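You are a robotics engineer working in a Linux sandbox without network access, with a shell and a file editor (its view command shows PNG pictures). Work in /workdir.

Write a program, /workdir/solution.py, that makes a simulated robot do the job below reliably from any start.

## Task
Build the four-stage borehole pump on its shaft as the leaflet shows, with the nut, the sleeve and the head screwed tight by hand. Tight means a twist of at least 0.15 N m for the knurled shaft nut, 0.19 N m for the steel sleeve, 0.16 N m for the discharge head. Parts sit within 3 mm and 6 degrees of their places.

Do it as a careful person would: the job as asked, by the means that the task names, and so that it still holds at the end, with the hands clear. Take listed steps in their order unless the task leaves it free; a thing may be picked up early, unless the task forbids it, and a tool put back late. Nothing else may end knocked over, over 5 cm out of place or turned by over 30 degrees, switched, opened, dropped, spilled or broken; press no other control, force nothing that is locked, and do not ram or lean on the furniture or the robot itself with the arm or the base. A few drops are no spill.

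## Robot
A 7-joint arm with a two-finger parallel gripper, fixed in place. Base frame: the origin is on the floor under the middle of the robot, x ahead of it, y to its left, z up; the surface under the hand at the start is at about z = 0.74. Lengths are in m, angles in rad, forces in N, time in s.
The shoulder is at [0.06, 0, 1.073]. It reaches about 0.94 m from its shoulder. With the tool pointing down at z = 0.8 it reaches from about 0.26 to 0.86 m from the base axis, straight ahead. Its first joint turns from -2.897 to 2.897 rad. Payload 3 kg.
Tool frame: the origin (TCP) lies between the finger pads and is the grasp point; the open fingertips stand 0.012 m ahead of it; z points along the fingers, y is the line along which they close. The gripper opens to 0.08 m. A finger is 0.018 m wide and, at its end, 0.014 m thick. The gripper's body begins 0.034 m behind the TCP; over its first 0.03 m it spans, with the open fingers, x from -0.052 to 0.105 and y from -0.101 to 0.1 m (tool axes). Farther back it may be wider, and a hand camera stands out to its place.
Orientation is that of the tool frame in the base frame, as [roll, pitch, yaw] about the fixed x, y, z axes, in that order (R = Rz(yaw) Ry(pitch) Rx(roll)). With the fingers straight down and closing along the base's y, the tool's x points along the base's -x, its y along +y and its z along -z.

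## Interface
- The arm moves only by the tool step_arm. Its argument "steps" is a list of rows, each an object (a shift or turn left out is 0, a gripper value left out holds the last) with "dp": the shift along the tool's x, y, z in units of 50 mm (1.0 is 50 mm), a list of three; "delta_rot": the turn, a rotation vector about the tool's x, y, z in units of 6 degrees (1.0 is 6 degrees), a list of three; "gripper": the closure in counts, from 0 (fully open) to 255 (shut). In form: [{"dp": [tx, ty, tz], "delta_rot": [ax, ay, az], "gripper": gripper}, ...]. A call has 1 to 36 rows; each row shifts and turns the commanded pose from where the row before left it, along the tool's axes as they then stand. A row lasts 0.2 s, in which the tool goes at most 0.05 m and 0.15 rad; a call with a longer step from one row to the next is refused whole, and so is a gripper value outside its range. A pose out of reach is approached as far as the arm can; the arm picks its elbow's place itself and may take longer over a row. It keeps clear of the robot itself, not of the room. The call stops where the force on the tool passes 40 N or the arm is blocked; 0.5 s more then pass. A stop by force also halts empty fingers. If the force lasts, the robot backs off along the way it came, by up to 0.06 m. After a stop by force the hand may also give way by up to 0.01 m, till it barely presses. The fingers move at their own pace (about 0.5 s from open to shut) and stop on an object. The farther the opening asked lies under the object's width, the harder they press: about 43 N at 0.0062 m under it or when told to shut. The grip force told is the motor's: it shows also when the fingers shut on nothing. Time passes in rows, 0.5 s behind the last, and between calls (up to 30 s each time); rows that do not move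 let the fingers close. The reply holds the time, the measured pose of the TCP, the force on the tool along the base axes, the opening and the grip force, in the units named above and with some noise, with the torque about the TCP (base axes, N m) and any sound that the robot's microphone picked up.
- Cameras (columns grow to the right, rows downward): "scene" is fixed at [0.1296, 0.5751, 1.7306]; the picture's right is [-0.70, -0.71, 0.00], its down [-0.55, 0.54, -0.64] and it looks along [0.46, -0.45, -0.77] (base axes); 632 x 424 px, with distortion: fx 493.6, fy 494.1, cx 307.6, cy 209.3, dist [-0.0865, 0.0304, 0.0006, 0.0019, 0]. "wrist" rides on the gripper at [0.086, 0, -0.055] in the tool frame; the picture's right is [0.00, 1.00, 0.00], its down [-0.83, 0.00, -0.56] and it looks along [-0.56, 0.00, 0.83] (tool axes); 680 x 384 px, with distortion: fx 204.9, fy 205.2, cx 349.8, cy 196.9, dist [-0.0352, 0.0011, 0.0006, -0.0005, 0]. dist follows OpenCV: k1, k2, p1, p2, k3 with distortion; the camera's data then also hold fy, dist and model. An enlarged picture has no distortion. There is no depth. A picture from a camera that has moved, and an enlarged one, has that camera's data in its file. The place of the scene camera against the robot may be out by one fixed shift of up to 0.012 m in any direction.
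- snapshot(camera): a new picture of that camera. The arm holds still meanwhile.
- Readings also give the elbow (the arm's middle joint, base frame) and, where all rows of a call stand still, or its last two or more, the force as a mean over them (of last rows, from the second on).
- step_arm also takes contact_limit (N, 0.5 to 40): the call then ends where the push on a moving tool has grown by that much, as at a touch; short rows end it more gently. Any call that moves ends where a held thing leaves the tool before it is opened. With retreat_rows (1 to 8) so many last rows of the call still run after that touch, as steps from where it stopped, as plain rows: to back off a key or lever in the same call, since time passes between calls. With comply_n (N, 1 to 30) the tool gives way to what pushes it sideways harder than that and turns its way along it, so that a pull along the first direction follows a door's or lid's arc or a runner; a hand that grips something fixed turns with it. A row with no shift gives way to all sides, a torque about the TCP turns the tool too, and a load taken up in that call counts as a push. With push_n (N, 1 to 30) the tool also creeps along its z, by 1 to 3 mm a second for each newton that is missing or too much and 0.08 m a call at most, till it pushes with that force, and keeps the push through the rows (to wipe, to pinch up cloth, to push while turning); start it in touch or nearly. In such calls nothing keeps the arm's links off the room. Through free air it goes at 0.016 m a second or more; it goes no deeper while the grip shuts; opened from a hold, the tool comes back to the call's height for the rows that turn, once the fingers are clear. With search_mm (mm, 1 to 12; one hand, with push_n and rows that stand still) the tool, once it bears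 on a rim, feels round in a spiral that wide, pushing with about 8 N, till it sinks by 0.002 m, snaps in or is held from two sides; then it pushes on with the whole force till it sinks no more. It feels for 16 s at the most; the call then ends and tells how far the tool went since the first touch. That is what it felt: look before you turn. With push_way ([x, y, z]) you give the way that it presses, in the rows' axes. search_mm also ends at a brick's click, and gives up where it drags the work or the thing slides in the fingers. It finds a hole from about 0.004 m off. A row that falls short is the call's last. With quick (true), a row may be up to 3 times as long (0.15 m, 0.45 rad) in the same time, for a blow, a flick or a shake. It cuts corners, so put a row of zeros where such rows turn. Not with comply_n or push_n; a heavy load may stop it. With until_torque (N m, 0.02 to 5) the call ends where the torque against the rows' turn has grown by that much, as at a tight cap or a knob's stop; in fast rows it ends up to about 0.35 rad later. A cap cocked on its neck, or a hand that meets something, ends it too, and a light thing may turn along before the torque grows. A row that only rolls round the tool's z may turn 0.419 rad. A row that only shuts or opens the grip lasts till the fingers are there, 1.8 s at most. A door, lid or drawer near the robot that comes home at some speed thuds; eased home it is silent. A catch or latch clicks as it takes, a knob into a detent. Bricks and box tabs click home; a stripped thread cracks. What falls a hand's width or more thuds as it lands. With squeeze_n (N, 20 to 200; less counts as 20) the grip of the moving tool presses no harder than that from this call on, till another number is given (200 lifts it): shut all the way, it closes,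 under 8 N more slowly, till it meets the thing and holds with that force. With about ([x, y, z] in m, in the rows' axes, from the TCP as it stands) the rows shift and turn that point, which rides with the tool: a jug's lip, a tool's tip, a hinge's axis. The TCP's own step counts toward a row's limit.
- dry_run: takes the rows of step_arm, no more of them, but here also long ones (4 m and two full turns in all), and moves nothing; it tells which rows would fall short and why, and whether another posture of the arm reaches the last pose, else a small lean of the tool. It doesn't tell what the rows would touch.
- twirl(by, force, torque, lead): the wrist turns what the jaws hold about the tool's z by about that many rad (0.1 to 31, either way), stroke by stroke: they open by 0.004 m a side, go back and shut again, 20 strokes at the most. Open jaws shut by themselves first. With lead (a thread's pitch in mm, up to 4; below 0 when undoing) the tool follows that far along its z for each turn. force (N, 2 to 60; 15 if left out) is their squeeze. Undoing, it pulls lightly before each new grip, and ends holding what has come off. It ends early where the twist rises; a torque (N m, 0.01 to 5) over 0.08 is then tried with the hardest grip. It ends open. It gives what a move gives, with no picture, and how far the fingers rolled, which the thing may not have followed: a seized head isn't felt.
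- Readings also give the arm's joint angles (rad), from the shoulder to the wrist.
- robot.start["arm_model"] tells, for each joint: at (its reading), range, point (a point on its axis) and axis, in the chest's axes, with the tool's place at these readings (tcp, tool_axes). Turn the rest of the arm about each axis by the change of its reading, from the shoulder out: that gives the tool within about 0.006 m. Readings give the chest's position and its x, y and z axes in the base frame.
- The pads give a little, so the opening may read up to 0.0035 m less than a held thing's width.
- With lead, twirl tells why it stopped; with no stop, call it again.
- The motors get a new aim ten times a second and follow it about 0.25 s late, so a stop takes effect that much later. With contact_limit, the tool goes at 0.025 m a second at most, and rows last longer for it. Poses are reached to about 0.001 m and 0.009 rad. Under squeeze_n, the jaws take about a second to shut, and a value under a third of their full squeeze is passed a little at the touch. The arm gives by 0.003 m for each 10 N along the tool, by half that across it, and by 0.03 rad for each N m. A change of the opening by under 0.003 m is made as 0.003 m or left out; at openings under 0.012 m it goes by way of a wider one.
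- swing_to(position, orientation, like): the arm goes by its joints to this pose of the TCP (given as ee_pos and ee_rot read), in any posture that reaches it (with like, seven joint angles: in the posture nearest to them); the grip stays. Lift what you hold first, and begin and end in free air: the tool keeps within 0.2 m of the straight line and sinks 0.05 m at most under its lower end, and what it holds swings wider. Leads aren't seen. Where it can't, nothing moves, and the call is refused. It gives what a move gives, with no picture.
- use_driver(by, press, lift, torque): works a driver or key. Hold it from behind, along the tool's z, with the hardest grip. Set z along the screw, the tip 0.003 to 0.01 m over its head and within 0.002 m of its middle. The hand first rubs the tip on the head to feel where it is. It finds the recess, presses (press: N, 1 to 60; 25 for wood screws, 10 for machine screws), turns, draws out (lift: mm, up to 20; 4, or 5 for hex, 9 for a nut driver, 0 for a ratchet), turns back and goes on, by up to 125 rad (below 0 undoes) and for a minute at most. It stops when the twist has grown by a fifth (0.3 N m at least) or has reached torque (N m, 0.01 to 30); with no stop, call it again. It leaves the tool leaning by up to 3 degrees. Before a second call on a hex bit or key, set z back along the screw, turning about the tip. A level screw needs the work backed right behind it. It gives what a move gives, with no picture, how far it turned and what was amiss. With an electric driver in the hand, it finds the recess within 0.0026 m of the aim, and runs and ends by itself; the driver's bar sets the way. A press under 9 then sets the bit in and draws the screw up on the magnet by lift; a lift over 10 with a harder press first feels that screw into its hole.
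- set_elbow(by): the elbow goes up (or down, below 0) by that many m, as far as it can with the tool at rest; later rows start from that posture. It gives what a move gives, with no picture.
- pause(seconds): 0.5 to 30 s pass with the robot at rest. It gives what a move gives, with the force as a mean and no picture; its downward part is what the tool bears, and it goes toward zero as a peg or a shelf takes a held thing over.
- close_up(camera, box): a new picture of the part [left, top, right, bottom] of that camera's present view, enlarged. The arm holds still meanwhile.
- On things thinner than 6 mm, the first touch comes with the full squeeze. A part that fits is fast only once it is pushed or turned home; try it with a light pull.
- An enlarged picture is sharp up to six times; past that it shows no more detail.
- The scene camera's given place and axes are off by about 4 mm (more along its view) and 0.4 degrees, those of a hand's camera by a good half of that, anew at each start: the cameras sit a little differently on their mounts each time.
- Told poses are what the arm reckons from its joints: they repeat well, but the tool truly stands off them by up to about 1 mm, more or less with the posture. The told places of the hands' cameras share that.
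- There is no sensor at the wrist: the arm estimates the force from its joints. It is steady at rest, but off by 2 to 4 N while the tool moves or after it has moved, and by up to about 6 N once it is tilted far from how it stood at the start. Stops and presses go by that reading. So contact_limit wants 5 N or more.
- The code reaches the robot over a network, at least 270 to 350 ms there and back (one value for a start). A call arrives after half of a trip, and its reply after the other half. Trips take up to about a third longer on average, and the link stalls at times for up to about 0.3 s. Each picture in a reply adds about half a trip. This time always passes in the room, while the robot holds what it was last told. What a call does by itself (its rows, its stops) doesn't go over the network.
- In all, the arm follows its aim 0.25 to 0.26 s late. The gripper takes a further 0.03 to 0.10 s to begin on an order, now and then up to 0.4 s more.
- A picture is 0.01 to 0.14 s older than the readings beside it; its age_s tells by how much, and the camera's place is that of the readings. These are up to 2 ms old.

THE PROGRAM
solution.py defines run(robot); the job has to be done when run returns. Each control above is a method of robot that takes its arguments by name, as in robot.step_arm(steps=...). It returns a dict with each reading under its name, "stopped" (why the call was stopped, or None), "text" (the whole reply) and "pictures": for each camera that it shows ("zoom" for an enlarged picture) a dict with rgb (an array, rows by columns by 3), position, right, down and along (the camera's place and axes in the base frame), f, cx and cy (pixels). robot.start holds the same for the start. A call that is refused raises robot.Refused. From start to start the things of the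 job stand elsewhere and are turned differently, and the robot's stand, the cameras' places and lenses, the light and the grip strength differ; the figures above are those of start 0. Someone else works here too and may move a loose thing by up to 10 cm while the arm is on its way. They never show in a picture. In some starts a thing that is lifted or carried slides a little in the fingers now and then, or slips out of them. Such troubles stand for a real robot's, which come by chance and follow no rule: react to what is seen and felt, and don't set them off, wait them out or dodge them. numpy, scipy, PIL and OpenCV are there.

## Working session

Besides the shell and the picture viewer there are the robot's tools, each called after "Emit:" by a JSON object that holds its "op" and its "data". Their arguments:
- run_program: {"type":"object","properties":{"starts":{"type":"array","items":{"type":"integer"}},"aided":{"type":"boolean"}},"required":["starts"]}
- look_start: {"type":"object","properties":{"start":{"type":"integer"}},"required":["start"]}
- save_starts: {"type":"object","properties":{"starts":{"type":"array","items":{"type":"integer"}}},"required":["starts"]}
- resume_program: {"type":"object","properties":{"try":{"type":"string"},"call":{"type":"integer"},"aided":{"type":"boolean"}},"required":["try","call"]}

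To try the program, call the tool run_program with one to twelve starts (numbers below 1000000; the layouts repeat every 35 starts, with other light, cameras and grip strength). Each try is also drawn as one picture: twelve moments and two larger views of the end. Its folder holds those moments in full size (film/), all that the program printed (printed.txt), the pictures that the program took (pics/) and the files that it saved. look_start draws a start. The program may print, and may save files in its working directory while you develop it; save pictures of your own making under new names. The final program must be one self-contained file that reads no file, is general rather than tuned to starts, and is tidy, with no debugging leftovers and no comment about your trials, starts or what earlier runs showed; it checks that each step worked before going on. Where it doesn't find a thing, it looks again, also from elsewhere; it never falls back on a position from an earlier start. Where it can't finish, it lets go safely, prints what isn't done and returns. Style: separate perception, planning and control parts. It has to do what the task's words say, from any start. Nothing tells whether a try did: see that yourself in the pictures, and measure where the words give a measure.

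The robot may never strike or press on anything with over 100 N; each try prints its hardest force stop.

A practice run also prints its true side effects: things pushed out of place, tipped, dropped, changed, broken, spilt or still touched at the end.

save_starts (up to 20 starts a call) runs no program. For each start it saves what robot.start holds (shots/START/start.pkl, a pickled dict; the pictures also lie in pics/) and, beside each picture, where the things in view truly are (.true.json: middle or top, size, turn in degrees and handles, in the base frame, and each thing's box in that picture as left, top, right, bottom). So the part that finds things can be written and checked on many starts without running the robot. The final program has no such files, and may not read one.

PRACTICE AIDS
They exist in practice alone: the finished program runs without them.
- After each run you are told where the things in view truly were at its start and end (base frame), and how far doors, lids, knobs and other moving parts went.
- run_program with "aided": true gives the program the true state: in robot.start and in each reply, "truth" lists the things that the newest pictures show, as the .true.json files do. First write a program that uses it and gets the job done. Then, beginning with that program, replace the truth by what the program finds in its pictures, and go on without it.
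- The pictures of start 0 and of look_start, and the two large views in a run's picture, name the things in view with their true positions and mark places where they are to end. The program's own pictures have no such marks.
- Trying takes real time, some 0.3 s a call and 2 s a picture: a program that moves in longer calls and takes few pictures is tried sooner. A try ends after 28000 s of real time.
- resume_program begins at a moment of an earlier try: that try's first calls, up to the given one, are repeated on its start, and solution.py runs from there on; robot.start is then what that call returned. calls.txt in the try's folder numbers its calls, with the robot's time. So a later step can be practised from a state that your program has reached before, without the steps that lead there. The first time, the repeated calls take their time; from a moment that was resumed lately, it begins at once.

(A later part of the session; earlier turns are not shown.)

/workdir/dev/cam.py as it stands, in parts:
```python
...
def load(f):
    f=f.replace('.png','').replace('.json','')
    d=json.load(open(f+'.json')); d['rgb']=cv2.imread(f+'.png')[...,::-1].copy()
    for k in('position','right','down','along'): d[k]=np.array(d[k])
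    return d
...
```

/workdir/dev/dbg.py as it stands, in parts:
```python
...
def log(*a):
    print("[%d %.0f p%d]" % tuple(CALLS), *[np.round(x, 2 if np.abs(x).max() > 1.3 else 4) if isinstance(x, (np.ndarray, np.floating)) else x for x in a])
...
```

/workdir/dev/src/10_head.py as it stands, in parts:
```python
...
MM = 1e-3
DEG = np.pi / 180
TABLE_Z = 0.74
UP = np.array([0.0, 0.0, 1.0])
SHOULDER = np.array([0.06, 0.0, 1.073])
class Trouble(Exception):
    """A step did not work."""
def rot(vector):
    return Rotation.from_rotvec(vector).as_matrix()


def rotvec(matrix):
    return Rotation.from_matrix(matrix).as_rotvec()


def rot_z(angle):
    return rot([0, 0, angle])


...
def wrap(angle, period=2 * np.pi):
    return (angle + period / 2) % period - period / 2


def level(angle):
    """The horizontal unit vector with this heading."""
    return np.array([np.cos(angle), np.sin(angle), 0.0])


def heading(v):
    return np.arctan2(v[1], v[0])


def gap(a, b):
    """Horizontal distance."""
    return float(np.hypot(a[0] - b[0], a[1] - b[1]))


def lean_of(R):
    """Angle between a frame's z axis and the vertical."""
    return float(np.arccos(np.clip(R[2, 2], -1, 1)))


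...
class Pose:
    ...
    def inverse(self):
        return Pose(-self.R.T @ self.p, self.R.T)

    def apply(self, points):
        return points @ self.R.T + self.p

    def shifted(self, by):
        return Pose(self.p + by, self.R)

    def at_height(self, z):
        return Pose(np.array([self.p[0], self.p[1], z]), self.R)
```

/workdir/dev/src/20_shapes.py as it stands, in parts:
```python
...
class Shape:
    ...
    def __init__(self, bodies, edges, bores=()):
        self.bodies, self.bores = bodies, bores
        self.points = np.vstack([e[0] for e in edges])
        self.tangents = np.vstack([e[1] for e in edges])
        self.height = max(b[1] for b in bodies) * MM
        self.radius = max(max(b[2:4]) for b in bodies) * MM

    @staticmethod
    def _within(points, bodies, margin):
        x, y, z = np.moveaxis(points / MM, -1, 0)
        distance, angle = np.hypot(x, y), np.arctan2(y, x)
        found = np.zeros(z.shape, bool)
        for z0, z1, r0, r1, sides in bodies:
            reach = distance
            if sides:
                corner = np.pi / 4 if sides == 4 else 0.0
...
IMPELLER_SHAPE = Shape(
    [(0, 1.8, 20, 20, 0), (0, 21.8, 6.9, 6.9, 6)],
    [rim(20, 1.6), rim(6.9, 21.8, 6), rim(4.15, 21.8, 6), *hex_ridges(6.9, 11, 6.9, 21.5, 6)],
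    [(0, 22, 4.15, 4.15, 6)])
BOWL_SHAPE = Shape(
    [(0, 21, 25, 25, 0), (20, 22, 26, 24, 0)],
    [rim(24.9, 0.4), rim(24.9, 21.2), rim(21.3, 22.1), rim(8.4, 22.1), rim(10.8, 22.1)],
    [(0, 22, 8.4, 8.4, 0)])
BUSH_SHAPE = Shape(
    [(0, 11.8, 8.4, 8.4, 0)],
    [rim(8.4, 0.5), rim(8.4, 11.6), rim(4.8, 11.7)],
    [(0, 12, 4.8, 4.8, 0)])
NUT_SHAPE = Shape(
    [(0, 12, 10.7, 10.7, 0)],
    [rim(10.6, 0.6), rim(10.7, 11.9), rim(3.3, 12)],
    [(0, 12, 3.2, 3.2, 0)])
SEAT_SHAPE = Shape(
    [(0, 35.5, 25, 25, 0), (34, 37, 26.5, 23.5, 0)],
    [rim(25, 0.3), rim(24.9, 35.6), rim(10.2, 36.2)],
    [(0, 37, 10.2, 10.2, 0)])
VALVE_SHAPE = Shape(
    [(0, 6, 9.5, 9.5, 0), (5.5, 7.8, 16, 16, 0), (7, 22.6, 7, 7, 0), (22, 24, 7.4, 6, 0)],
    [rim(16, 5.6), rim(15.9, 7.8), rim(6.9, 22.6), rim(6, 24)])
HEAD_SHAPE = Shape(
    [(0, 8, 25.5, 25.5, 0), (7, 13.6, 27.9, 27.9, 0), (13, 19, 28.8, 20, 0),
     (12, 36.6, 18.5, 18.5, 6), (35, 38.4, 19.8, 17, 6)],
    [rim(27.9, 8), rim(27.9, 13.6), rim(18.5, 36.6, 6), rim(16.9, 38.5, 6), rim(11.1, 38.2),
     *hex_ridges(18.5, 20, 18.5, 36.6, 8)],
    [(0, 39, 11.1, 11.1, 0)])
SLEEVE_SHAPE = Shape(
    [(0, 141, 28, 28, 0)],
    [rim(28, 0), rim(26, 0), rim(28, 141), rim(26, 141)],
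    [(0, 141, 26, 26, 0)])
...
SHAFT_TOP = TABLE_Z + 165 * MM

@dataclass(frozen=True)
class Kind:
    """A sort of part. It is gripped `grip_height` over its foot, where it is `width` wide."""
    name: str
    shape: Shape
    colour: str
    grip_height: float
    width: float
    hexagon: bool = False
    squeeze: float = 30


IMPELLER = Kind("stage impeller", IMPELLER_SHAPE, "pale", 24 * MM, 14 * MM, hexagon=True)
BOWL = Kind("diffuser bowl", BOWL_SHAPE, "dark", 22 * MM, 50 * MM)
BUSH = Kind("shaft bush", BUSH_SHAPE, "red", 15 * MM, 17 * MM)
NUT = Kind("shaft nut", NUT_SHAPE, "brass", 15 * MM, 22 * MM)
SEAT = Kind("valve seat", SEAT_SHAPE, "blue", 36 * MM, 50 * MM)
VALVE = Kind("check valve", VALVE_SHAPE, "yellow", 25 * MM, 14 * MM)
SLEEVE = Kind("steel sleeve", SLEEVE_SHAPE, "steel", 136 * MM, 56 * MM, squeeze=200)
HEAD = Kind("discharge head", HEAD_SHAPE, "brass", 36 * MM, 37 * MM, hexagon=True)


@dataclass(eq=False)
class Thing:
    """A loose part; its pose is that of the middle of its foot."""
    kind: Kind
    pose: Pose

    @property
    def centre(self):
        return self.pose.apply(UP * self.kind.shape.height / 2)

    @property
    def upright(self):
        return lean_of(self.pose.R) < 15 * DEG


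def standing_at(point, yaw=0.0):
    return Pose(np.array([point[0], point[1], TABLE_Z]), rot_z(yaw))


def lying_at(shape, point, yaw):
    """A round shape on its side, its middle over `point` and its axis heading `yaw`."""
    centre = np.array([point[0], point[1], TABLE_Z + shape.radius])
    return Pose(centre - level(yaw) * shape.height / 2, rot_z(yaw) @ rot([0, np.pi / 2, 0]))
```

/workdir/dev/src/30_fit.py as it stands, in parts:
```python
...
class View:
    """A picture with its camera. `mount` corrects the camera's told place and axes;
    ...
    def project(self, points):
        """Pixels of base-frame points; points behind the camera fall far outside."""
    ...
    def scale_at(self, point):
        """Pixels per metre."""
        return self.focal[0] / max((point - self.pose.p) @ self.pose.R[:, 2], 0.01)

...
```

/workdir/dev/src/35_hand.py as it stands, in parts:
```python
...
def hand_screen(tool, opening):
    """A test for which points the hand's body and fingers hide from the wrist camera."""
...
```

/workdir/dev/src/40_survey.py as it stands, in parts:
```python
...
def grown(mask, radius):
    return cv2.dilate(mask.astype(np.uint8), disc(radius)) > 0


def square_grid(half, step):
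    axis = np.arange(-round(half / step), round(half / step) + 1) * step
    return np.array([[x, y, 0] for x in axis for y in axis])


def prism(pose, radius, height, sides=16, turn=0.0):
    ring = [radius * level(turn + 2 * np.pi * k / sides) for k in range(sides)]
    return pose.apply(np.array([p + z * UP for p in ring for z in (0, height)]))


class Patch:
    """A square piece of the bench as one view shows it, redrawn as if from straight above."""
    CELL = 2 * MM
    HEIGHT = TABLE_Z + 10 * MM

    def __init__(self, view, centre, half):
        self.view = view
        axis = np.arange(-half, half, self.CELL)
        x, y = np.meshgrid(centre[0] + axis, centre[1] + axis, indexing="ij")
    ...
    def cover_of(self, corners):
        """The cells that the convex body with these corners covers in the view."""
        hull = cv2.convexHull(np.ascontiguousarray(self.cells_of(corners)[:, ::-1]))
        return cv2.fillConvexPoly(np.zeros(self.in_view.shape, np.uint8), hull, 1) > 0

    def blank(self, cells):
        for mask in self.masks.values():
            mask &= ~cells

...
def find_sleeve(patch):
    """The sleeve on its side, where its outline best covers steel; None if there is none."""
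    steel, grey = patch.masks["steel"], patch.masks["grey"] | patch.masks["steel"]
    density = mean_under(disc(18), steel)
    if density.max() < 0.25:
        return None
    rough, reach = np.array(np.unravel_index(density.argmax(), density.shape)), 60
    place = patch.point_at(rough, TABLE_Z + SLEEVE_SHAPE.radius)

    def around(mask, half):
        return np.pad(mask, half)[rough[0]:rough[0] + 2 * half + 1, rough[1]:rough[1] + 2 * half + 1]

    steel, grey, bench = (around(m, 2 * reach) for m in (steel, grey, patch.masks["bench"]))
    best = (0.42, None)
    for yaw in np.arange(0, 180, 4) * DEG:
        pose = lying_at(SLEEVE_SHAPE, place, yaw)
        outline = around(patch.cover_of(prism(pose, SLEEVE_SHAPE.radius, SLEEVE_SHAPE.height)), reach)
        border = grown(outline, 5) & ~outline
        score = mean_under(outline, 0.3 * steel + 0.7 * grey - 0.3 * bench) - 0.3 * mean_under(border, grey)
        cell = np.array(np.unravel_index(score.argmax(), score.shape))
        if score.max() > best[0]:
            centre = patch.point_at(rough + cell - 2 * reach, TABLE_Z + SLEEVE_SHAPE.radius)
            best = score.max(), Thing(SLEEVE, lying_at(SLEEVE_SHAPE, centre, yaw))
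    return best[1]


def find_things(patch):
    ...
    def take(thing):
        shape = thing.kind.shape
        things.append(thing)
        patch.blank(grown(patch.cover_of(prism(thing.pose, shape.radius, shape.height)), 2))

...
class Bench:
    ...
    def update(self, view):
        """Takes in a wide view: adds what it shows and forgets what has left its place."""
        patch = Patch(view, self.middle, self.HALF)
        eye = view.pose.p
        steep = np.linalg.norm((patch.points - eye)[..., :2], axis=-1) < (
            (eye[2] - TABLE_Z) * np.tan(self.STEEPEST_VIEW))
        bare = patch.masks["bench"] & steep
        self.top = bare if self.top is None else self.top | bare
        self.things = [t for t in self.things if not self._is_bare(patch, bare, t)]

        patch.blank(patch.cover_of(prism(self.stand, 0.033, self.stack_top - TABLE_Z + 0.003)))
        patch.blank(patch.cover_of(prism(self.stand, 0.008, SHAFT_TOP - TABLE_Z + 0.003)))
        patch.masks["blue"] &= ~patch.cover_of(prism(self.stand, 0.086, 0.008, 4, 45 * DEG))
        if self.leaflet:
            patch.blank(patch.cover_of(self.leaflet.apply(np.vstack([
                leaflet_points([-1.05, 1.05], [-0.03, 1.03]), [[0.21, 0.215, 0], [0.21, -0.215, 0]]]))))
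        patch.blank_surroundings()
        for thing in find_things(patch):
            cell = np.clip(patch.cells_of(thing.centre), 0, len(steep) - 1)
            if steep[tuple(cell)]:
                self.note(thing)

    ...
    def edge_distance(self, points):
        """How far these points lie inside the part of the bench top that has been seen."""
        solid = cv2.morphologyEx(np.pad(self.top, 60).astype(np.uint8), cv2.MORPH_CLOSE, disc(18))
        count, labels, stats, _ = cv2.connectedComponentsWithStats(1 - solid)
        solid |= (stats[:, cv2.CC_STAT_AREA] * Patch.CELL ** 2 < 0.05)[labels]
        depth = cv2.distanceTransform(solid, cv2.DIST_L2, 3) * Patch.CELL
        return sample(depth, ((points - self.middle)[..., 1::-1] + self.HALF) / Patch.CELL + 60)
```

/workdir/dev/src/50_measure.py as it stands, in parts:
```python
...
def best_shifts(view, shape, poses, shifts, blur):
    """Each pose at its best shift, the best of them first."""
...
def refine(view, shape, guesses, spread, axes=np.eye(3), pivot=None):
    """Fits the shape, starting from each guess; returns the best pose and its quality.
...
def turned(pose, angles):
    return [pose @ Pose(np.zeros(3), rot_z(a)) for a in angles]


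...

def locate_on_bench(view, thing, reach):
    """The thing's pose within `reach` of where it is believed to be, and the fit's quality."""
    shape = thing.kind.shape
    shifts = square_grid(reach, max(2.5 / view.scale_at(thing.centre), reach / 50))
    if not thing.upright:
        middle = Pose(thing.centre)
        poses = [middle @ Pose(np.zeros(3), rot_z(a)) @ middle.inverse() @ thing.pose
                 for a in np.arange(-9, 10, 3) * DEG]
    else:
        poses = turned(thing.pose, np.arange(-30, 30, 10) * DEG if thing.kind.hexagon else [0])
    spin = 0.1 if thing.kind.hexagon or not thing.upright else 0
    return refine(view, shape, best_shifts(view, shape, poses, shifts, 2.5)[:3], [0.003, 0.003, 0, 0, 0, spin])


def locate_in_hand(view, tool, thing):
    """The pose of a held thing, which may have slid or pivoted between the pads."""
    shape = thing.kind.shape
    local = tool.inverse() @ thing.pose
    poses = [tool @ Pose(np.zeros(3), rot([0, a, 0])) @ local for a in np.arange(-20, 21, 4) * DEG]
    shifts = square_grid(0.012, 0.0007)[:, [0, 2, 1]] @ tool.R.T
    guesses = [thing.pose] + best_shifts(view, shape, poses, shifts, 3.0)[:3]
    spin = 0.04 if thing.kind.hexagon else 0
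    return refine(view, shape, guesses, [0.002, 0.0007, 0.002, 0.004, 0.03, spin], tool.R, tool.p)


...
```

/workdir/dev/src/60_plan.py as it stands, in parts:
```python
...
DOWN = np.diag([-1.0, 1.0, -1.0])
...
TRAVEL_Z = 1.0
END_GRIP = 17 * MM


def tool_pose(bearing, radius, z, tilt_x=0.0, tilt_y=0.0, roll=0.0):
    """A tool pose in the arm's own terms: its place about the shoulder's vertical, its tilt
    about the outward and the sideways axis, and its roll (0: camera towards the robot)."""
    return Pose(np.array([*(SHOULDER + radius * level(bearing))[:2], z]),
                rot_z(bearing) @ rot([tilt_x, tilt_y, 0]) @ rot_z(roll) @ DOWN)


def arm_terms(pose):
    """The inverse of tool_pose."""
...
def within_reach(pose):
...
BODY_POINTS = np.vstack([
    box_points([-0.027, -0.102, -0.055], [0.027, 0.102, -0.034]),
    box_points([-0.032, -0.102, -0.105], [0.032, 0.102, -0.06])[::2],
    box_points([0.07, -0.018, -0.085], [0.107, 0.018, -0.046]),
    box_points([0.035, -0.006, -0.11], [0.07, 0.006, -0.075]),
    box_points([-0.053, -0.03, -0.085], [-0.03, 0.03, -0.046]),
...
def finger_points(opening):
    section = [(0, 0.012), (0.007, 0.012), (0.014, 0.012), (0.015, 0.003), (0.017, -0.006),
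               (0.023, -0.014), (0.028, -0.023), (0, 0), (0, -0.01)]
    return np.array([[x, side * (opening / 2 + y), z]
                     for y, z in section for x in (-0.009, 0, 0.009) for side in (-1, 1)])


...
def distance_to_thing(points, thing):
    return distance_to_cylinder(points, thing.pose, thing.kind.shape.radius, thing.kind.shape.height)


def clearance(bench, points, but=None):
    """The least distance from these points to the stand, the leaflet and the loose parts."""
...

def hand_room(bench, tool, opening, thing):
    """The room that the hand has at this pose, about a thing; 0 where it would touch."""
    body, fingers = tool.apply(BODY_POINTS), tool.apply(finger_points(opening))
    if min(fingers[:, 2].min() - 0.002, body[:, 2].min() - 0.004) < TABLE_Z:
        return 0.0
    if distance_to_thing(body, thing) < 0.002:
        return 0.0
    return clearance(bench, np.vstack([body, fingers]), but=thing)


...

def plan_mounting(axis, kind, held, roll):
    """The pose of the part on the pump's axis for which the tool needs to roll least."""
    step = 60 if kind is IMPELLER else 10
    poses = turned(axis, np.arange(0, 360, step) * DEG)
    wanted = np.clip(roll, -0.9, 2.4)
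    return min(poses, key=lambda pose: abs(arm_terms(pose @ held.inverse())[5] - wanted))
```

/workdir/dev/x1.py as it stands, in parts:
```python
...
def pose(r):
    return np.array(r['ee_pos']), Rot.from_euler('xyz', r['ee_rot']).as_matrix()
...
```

View /tmp/a.png

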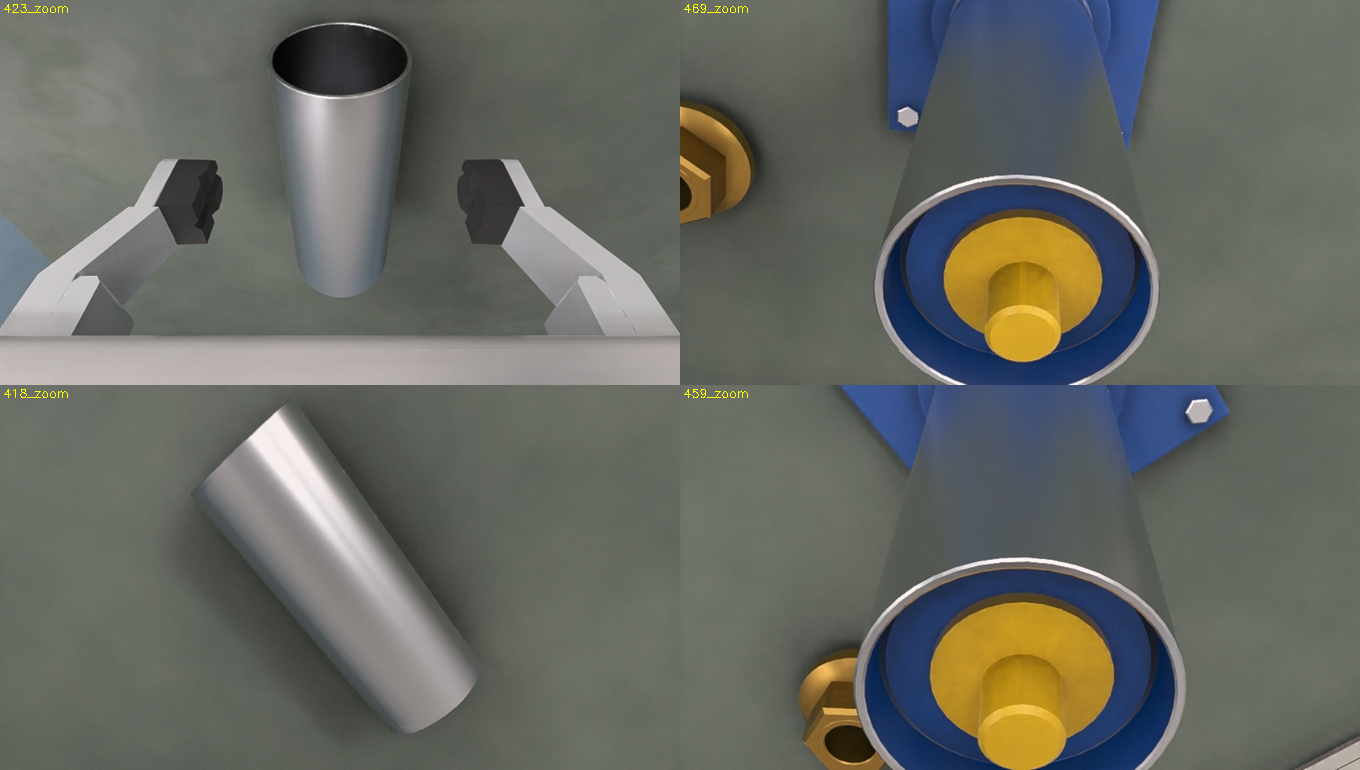

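```bash
cd /workdir && cp -r dev/src dev/src_v1 && python3 - <<'E'
f='dev/src/20_shapes.py'; s=open(f).read()
s=s.replace("""        self.radius = max(max(b[2:4]) for b in bodies) * MM

""","""        self.radius = max(max(b[2:4]) for b in bodies) * MM
        self.profile = MM * np.array([(r / np.cos(np.pi / sides) if sides else r, z)
                                      for z0, z1, r0, r1, sides in bodies for r, z in ((r0, z0), (r1, z1))])

    def depth_below(self, R):
        \"\"\"How far the lowest point lies under the middle of the foot, in this attitude.\"\"\"
        lean = lean_of(R)
        return float((self.profile @ [np.sin(lean), -np.cos(lean)]).max())

""")
i=s.index('@dataclass(frozen=True)\nclass Kind')
s=s[:i]+'''@dataclass(frozen=True)
class Kind:
    """A sort of part. Upright, it is gripped `grip_height` over its foot, where it is `width`
    wide; otherwise at one of its `waists`, where it is widest. `rests` are the leans, in
    degrees, at which it stays on the bench. An `even` part looks the same either way up."""
    name: str
    shape: Shape
    colour: str
    grip_height: float
    width: float
    waists: tuple
    rests: tuple
    even: bool = False
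    hexagon: bool = False
    squeeze: float = 30


IMPELLER = Kind("stage impeller", IMPELLER_SHAPE, "pale", 24 * MM, 16 * MM, (3,), (0, 90, 130, 180), hexagon=True)
BOWL = Kind("diffuser bowl", BOWL_SHAPE, "dark", 22 * MM, 50 * MM, (11,), (0, 90, 180))
BUSH = Kind("shaft bush", BUSH_SHAPE, "red", 15 * MM, 17 * MM, (6,), (0, 90, 180), even=True)
NUT = Kind("shaft nut", NUT_SHAPE, "brass", 15 * MM, 22 * MM, (6,), (0, 90, 180), even=True)
SEAT = Kind("valve seat", SEAT_SHAPE, "blue", 36 * MM, 50 * MM, (12, 18, 25), (0, 90, 180))
VALVE = Kind("check valve", VALVE_SHAPE, "yellow", 25 * MM, 14 * MM, (7,), (0, 119, 180))
SLEEVE = Kind("steel sleeve", SLEEVE_SHAPE, "steel", 136 * MM, 56 * MM, (15, 33, 70, 108, 126), (0, 90, 180),
              even=True, squeeze=200)
HEAD = Kind("discharge head", HEAD_SHAPE, "brass", 36 * MM, 43 * MM, (11,), (0, 105, 180), hexagon=True)


@dataclass(eq=False)
class Thing:
    """A loose part; its pose is that of the middle of its foot."""
    kind: Kind
    pose: Pose

    @property
    def centre(self):
        return self.pose.apply(UP * self.kind.shape.height / 2)

    @property
    def upright(self):
        return lean_of(self.pose.R) < 15 * DEG

    def moved(self, motion):
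        return Thing(self.kind, motion @ self.pose)

    def turned_over(self):
        """The same room, taken up with the ends changed."""
        return Thing(self.kind, self.pose @ Pose(self.kind.shape.height * UP, rot([0, np.pi, 0])))

    def outline(self):
        return prism(self.pose, self.kind.shape.radius, self.kind.shape.height)


def prism(pose, radius, height, sides=16, turn=0.0):
    ring = [radius * level(turn + 2 * np.pi * k / sides) for k in range(sides)]
    return pose.apply(np.array([p + z * UP for p in ring for z in (0, height)]))


def standing_at(point, yaw=0.0):
    return Pose(np.array([point[0], point[1], TABLE_Z]), rot_z(yaw))


def resting_at(shape, point, yaw, lean):
    """A shape on the bench, its middle over `point` and its axis leaning towards `yaw`."""
    R = rot_z(yaw) @ rot([0, lean, 0])
    return Pose(point - R[:, 2] * shape.height / 2, R).at_height(TABLE_Z + shape.depth_below(R))
'''
open(f,'w').write(s)

f='dev/src/40_survey.py'; s=open(f).read()
i=s.index('def prism('); j=s.index('class Patch')
s=s[:i]+s[j:]
s=s.replace("lying_at(SLEEVE_SHAPE, place, yaw)","resting_at(SLEEVE_SHAPE, place, yaw, 90 * DEG)").replace("lying_at(SLEEVE_SHAPE, centre, yaw)","resting_at(SLEEVE_SHAPE, centre, yaw, 90 * DEG)")
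s=s.replace("""        shape = thing.kind.shape
        things.append(thing)
        patch.blank(grown(patch.cover_of(prism(thing.pose, shape.radius, shape.height)), 2))""","""        things.append(thing)
        patch.blank(grown(patch.cover_of(thing.outline()), 2))""")
s=s.replace("""        patch.blank(patch.cover_of(prism(self.stand, 0.033""","""        patch.blank(patch.cover_of(prism(self.stand, 0.033""")
open(f,'w').write(s)

f='dev/src/60_plan.py'; s=open(f).read()
s=s.replace("END_GRIP = 17 * MM\n","")
i=s.index('def hand_room('); j=s.index('def plan_mounting')
s=s[:i]+'''def room_under(tool):
    """The height of the fingertips and of the hand's body over the bench, less their margins."""
    return (tool.apply(finger_points(0))[:, 2].min() - TABLE_Z - 0.002,
            tool.apply(BODY_POINTS)[:, 2].min() - TABLE_Z - 0.005)


def hand_room(bench, tool, opening, thing):
    """The room that the hand has at this pose, about a thing; 0 where it would touch."""
    body, fingers = tool.apply(BODY_POINTS), tool.apply(finger_points(opening))
    if min(room_under(tool)) < -1e-6 or distance_to_thing(body, thing) < 0.002:
        return 0.0
    return clearance(bench, np.vstack([body, fingers]), but=thing)


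def backed_off(tool):
    """Where the tool comes from on its way to a grasp, and goes to after it."""
    return tool.shifted(0.03 * UP - 0.025 * tool.R[:, 2])


def travel_height(bench, start, goal, load):
    """The height at which the hand and its load clear the pump between two sets of arm terms."""
    points = np.vstack([BODY_POINTS, finger_points(0.08)] + ([load.outline()] if load else []))
    hanging = max(-(points @ tool_pose(*terms).R[2]).min() for terms in np.linspace(start, goal, 7))
    return max(TRAVEL_Z, max(bench.stack_top, SHAFT_TOP) + hanging + 0.025)


def awkwardness(tool, roll):
    """How much the wrist has to do for a pose: rolling, and tilting, above all inwards."""
    _, _, _, tilt_x, tilt_y, needed = arm_terms(tool)
    return 0.1 * abs(needed - roll) + 0.5 * np.hypot(tilt_x, tilt_y) + 0.6 * max(tilt_y, 0)


def ways_to_rest(load, either_end):
    """How a held thing can be put on the bench, the best way first: the cost, which grows with
    the lean that it will be left at, and the tool's pose for a place at the origin."""
    shape, ways = load.kind.shape, []
    topples_at = np.arctan(2 * shape.radius / shape.height)
    axis = load.pose.R[:, 2]
    for rest in np.array(load.kind.rests) * DEG:
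        tolerated = 0.45 * (topples_at if np.sin(rest) < 0.1 else np.pi / 2 - topples_at)
        for slack in np.array([0, -0.5, 0.5, -1, 1]) * min(tolerated, 20 * DEG):
            for side in (1, -1):
                pitch = wrap(side * (rest + slack) - np.arctan2(-axis[0], -axis[2]))
                if abs(pitch) > 100 * DEG:
                    continue
                R = DOWN @ rot([0, pitch, 0])
                part = load.moved(Pose(np.zeros(3), R))
                tool = Pose(-part.centre, R).at_height(TABLE_Z + shape.depth_below(part.pose.R) - part.pose.p[2])
                fingers, body = room_under(tool)
                fall = max(0, -fingers, -body)
                if fall < 0.004:
                    lean = min(rest, np.pi - rest) if either_end else rest
                    cost = 3 * lean + 4 * abs(slack) + 0.5 * abs(pitch) + 200 * fall + 20 * max(0.02 - body, 0)
                    ways.append((cost, tool.shifted(fall * UP)))
    return sorted(ways, key=lambda way: way[0])


@dataclass
class Grasp:
    """A way to take a thing. Unless it is `straight`, it serves to turn or move the thing."""
    tool: Pose
    width: float
    opening: float
    straight: bool
    cost: float


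def straight_grasps(thing):
    """Tool poses that take an upright thing along its axis; a hexagon by its flats."""
    turns = np.arange(30, 390, 60 if thing.kind.hexagon else 15) - 30
    return [thing.pose @ Pose(thing.kind.grip_height * UP, rot_z(turn * DEG) @ DOWN) for turn in turns]


def slanted_grasps(thing, either_end):
    """Tool poses that take a thing across its axis, each with the cost of what it leads to."""
    kind, axis = thing.kind, thing.pose.R[:, 2]
    on_end = abs(axis[2]) > 0.95
    frame = Pose(thing.pose.p, rot_z(heading(axis)) @ rot([0, lean_of(thing.pose.R), 0]))
    spins = np.arange(0, 360, 15) if on_end else [s + half for s in (0, -20, 20, -40, 40) for half in (0, 180)]
    for height in [kind.grip_height] if thing.upright else np.array(kind.waists) * MM:
        lever = 15 * abs(height - kind.shape.height / 2) * (kind is SLEEVE)
        for pitch in np.arange(-180, 180, 10) * DEG:
            outcome = None
            for spin in np.array(spins) * DEG:
                tool = frame @ Pose(height * UP, rot_z(spin) @ DOWN @ rot([0, pitch, 0]))
                lift = max(0, -min(room_under(tool))) if tool.R[2, 2] < 0.01 else np.inf
                if lift > (0.004 if thing.upright else 0.008) + 0.012 * abs(tool.R[2, 1]):
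                    continue
                tool = tool.shifted(lift * UP)
                if outcome is None or not on_end:
                    ways = ways_to_rest(thing.moved(tool.inverse()), either_end)
                    outcome = ways[0][0] if ways else np.inf
                if outcome < np.inf:
                    yield tool, 2 + outcome + lever + 60 * lift + 1.5 * abs(tool.R[2, 1])


def plan_grasps(bench, thing, roll, either_end):
    """Yields the grasps that lie within reach with the hand clear, the best first."""
    kind = thing.kind
    width = kind.width if thing.upright else 2 * kind.shape.radius

    def with_room(choices, straight):
        found = []
        for tool, cost in sorted(((t, c + awkwardness(t, roll)) for t, c in choices), key=lambda c: c[1]):
            if len(found) == 12:
                break
            if not (within_reach(tool) and within_reach(tool.at_height(TRAVEL_Z))):
                continue
            for margin in (0.018, 0.010):
                room = min(hand_room(bench, pose, width + margin, thing) for pose in (tool, backed_off(tool)))
                if room > 0.003:
                    cramped = 120 * max(0.016 - room, 0) + 40 * (0.018 - margin)
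                    found.append(Grasp(tool, width, width + margin, straight, cost + cramped))
                    break
        return sorted(found, key=lambda grasp: grasp.cost)

    if thing.upright:
        yield from with_room([(tool, 0) for tool in straight_grasps(thing)], True)
    yield from with_room(slanted_grasps(thing, either_end), False)


def free_places(bench, near):
    """Bare places on the bench, the roomiest and handiest first."""
    away = heading(bench.stand.p - SHOULDER)
    places = np.array([tool_pose(away + a, r, TABLE_Z).p
                       for r in np.arange(0.42, 0.73, 0.025) for a in np.arange(-60, 61, 3) * DEG])
    rated = []
    for place, inside in zip(places, bench.edge_distance(places)):
        room = min(clearance(bench, place + np.outer([0.02, 0.1], UP)), inside - 0.03,
                   gap(place, bench.stand.p) - 0.1)
        if room > 0.04:
            far = max(gap(place, SHOULDER) - 0.56, 0)
            rated.append((gap(place, near) + 6 * max(0.13 - room, 0) + 3 * far, place))
    return [place for _, place in sorted(rated, key=lambda r: r[0])]


def plan_set_down(bench, load, either_end, near, roll):
    """Yields tool poses that put a held thing on a free place, as upright as it can be left."""
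    places = free_places(bench, near)[:60]
    for _, resting in ways_to_rest(load, either_end)[:4]:
        for place in places:
            tools = [Pose(place * [1, 1, 0], rot_z(heading(place - SHOULDER) + turn)) @ resting
                     for turn in np.arange(0, 360, 30) * DEG]
            for tool in sorted(tools, key=lambda t: awkwardness(t, roll)):
                thing = load.moved(tool)
                if (within_reach(tool) and within_reach(tool.at_height(TRAVEL_Z))
                        and clearance(bench, thing.outline()) > 0.025
                        and min(clearance(bench, pose.apply(BODY_POINTS)) for pose in (tool, backed_off(tool))) > 0.02
                        and bench.edge_distance(tool.apply(-0.25 * UP[None]))[0] > 0):
                    yield tool


'''+s[j:]
s=s.replace("turns = np.arange(30, 390, 60 if thing.kind.hexagon else 15) - 30","turns = np.arange(0, 360, 60 if thing.kind.hexagon else 15)")
open(f,'w').write(s)

f='dev/src/50_measure.py'; s=open(f).read()
i=s.index('def locate_on_bench'); j=s.index('def locate_in_hand')
s=s[:i]+'''def locate_near(view, thing, reach):
    """The thing's pose within `reach` of where it is believed to be, and the fit's quality."""
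    shape = thing.kind.shape
    shifts = square_grid(reach, max(2.5 / view.scale_at(thing.centre), reach / 50))
    if thing.upright:
        poses = turned(thing.pose, np.arange(-30, 30, 10) * DEG if thing.kind.hexagon else [0])
        spread = [0.003, 0.003, 0, 0, 0, 0.1 if thing.kind.hexagon else 0]
    else:
        middle = Pose(thing.centre)
        poses = [middle @ Pose(np.zeros(3), rot_z(a)) @ middle.inverse() @ thing.pose
                 for a in np.arange(-9, 10, 3) * DEG]
        spread = [0.003, 0.003, 0, 0, 0, 0.1]
    return refine(view, shape, best_shifts(view, shape, poses, shifts, 2.5)[:3], spread)


'''+s[j:]
open(f,'w').write(s)
E
cat > dev/src/70_arm.py <<'E'


# ======================================================================================
# Control
# ======================================================================================

ROW_SHIFT, ROW_TURN = 0.042, 0.135
ROWS_PER_CALL = 36


def path_between(start, goal, pace):
    """Poses, one a row, that ease the tool from one set of arm terms to another."""
    probes = [tool_pose(*terms) for terms in np.linspace(start, goal, 9)]
    steps = [a.inverse() @ b for a, b in zip(probes, probes[1:])]
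    length = 8 / pace * max(max(np.linalg.norm(s.p) / ROW_SHIFT, np.linalg.norm(rotvec(s.R)) / ROW_TURN)
                            for s in steps)
    count = 1 if length < 0.25 else int(length) + 3
    speeds = np.minimum(np.minimum(np.arange(count) + 1, count - np.arange(count)), 3)
    return [tool_pose(*(start + (goal - start) * share)) for share in np.cumsum(speeds) / speeds.sum()]


def rows_through(poses):
    steps = [a.inverse() @ b for a, b in zip(poses, poses[1:])]
    return [{"dp": (s.p / 0.05).tolist(), "delta_rot": (rotvec(s.R) / (6 * DEG)).tolist()} for s in steps]


def gripper_counts(opening):
    return int(round(np.clip(255 * (1 - opening / 0.08), 0, 255)))


class Arm:
    """Moves the tool, works the fingers and takes pictures with the wrist camera.
    `load` is the thing in the fingers, with its pose in the tool's frame."""

    def __init__(self, robot):
        self.robot = robot
        self.mount = np.zeros(6)
        self.load = None
        self._read(robot.start)
        self._lens = View(robot.snapshot(camera="wrist")["pictures"]["wrist"])
        self._lens_pose = self.pose

    def _read(self, reply):
        self.pose = Pose(np.array(reply["ee_pos"]), Rotation.from_euler("xyz", reply["ee_rot"]).as_matrix())
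        self.opening, self.stopped = reply["opening"], reply["stopped"]
        self.elbow = np.array(reply["elbow"])
        self.terms = arm_terms(self.pose)
        last_joint = reply["joint angles"][6]
        self.terms[5] = wrap(self.terms[5] + last_joint) - last_joint
        self.reply = reply; self.force = np.array(reply["force"])  #dbg
        if self.stopped or reply.get("heard"): log("   !", (self.stopped or "")[:70], reply.get("heard"), self.pose.p, self.force, self.opening)  #dbg
        if self.load and (self.opening < 0.004 or "left the tool" in (self.stopped or "")):
            raise Trouble(f"the {self.load.kind.name} slipped in the fingers")

    @property
    def roll(self):
        return self.terms[5]

    def _follow(self, goal, pace=1.0, opening=None, **options):
        rows = rows_through([self.pose] + path_between(self.terms, arm_terms(goal), pace))
        if opening is not None:
            rows[-min(len(rows), 6)]["gripper"] = gripper_counts(opening)
        for first in range(0, len(rows), ROWS_PER_CALL):
            self._read(self.robot.step_arm(steps=rows[first:first + ROWS_PER_CALL], **options))
            if self.stopped:
                break

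    def is_at(self, goal, tolerance=0.006):
        miss = self.pose.inverse() @ goal
        return np.linalg.norm(miss.p) < tolerance and np.linalg.norm(rotvec(miss.R)) < 10 * tolerance

    def move(self, goal, pace=1.0, opening=None):
        """Goes to a pose through free air."""
        self._follow(goal, pace, opening)
        if not self.stopped and not self.is_at(goal):
            self._follow(goal, pace)
        if self.stopped or not self.is_at(goal):
            log("   short", self.terms, arm_terms(goal), self.reply["joint angles"])  #dbg
            raise Trouble("the arm did not get where it was sent")

    def route(self, goal, height):
        """The poses that lead up to a height, across and down to a goal."""
        if gap(goal.p, self.pose.p) < 0.015 and np.abs(arm_terms(goal) - self.terms)[3:].max() < 0.2:
            return [goal]
        return [pose.at_height(height) for pose in (self.pose, goal) if pose.p[2] < height - 0.005] + [goal]

    def reaches(self, goals):
        """Whether the joints allow a way through these poses."""
        terms = [self.terms] + [arm_terms(goal) for goal in goals]
        poses = [tool_pose(*t) for a, b in zip(terms, terms[1:]) for t in np.linspace(a, b, 9)[1:]]
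        reply = self.robot.dry_run(steps=rows_through([self.pose] + poses))
        if reply["would fall short"]: log("   dry", terms[-1], str(reply["would fall short"])[:200])  #dbg
        return not reply["would fall short"]

    def raise_elbow(self):
        """Brings the elbow back up where it has wandered out to the side."""
        aside = np.cross(level(self.terms[0]), self.elbow - SHOULDER)[2]
        if abs(aside) > 0.1 and lean_of(self.pose.R @ DOWN) < 0.1:
            self._read(self.robot.set_elbow(by=0.2))
            log("   elbow", aside, np.cross(level(self.terms[0]), self.elbow - SHOULDER)[2], self.reply["joint angles"])  #dbg

    def settle(self, goal, tolerance=0.0004):
        """Goes to a pose and corrects the small miss that friction in the joints leaves."""
        for _ in range(5):
            self._follow(goal, pace=0.5)
            if self.stopped or (gap(self.pose.p, goal.p) < tolerance and self.is_at(goal, 0.0012)):
                break
        log("   settle", (self.pose.p - goal.p) / MM, rotvec(self.pose.R @ goal.R.T) / DEG)  #dbg

    def feel(self, goal, limit=10):
        """Goes slowly towards a pose and stops at a touch; tells whether it got there."""
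        self._follow(goal, pace=0.4, contact_limit=limit)
        log("   feel", (self.pose.p - goal.p) / MM, self.force)  #dbg
        return self.is_at(goal, 0.0025)

    def grip(self, thing, width):
        """Shuts the fingers on a thing; tells whether they hold something of this width."""
        self.load = None
        self._read(self.robot.step_arm(steps=[{"gripper": 255}], squeeze_n=thing.kind.squeeze))
        log("   grip", self.opening, self.reply["finger_force"])  #dbg
        if -0.005 < self.opening - width < 0.003:
            self.load = thing.moved(self.pose.inverse())
        return self.load is not None

    def still_holds(self):
        """Lets the fingers come to rest, and forgets the load if they are empty."""
        load, self.load = self.load, None
        if load:
            self._read(self.robot.step_arm(steps=[{"gripper": 255}]))
            self.load = load if self.opening > 0.004 else None
        return self.load is not None

    def release(self, margin=0.016):
        self.load = None
        self._read(self.robot.step_arm(steps=[{"gripper": gripper_counts(self.opening + margin)}]))

    def twirl(self, **options):
        """Turns what is between the fingers; tells whether the twist rose to the torque asked."""
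        self._read(self.robot.twirl(**options))
        log("   twirl", self.pose.p, self.opening, self.reply.get("fingers rolled"), self.reply.get("strokes"))  #dbg
        return "torque" in (self.stopped or "")

    def snapshot(self):
        picture = self.robot.snapshot(camera="wrist")["pictures"]["wrist"]
        return View(picture, self.mount, hand_screen(self.pose, self.opening))

    def close_up(self, point, radius):
        """An enlarged picture of what lies within `radius` of a point."""
        ball = point + radius * np.vstack([np.eye(3), -np.eye(3)])
        pixels = self._lens.project((self._lens_pose @ self.pose.inverse()).apply(ball))
        size = self._lens.size
        extent = size * np.clip((np.ptp(pixels, axis=0) / size).max(), 1 / 6, 1)
        corner = np.clip(pixels.mean(axis=0) - extent / 2, 0, size - extent)
        box = [int(v) for v in (*corner, *(corner + extent))]
        picture = self.robot.close_up(camera="wrist", box=box)["pictures"]["zoom"]
        return View(picture, self.mount, hand_screen(self.pose, self.opening))
E
grep -rh "fall short" runs/*/printed.txt | head -5 | cut -c1-400
```

```text
{'stopped': None, 'text': 'would fall short: row 1 (row 1: the arm is stretched; short by 0.193 m and 0.0 rad; no clear posture reaches the last pose from here)', 'would fall short': 'row 1 (row 1: the arm is stretched; short by 0.193 m and 0.0 rad; no clear posture reaches the last pose from here)', 'truth': [{'name': 'stage impeller', 'centre': [0.402, 0.199, 0.751], 'size': [0.039, 0.04, 0.022]
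```

```bash
cd /workdir && grep -rho ".\{0,60\}fall short.\{0,80\}" runs/*/printed.txt | head -8; grep -rn "dry_run" runs/*/solution.py | head -5 | cut -c1-260; grep -rh -i "dry\|reach" runs/00*/printed.txt | cut -c1-200 | head -12
```

```text
{'stopped': None, 'text': 'would fall short: row 1 (row 1: the arm is stretched; short by 0.193 m and 0.0 rad; no clear pos
ture reaches the last pose from here)', 'would fall short': 'row 1 (row 1: the arm is stretched; short by 0.193 m and 0.0 rad; no clear p
runs/006_start0/solution.py:63:    r=robot.dry_run(steps=[dict(dp=[-8,0,0])]); print(r)
{'stopped': None, 'text': 'would fall short: row 1 (row 1: the arm is stretched; short by 0.193 m and 0.0 rad; no clear posture reaches the last pose from here)', 'would fall short': 'row 1 (row 1: th
```

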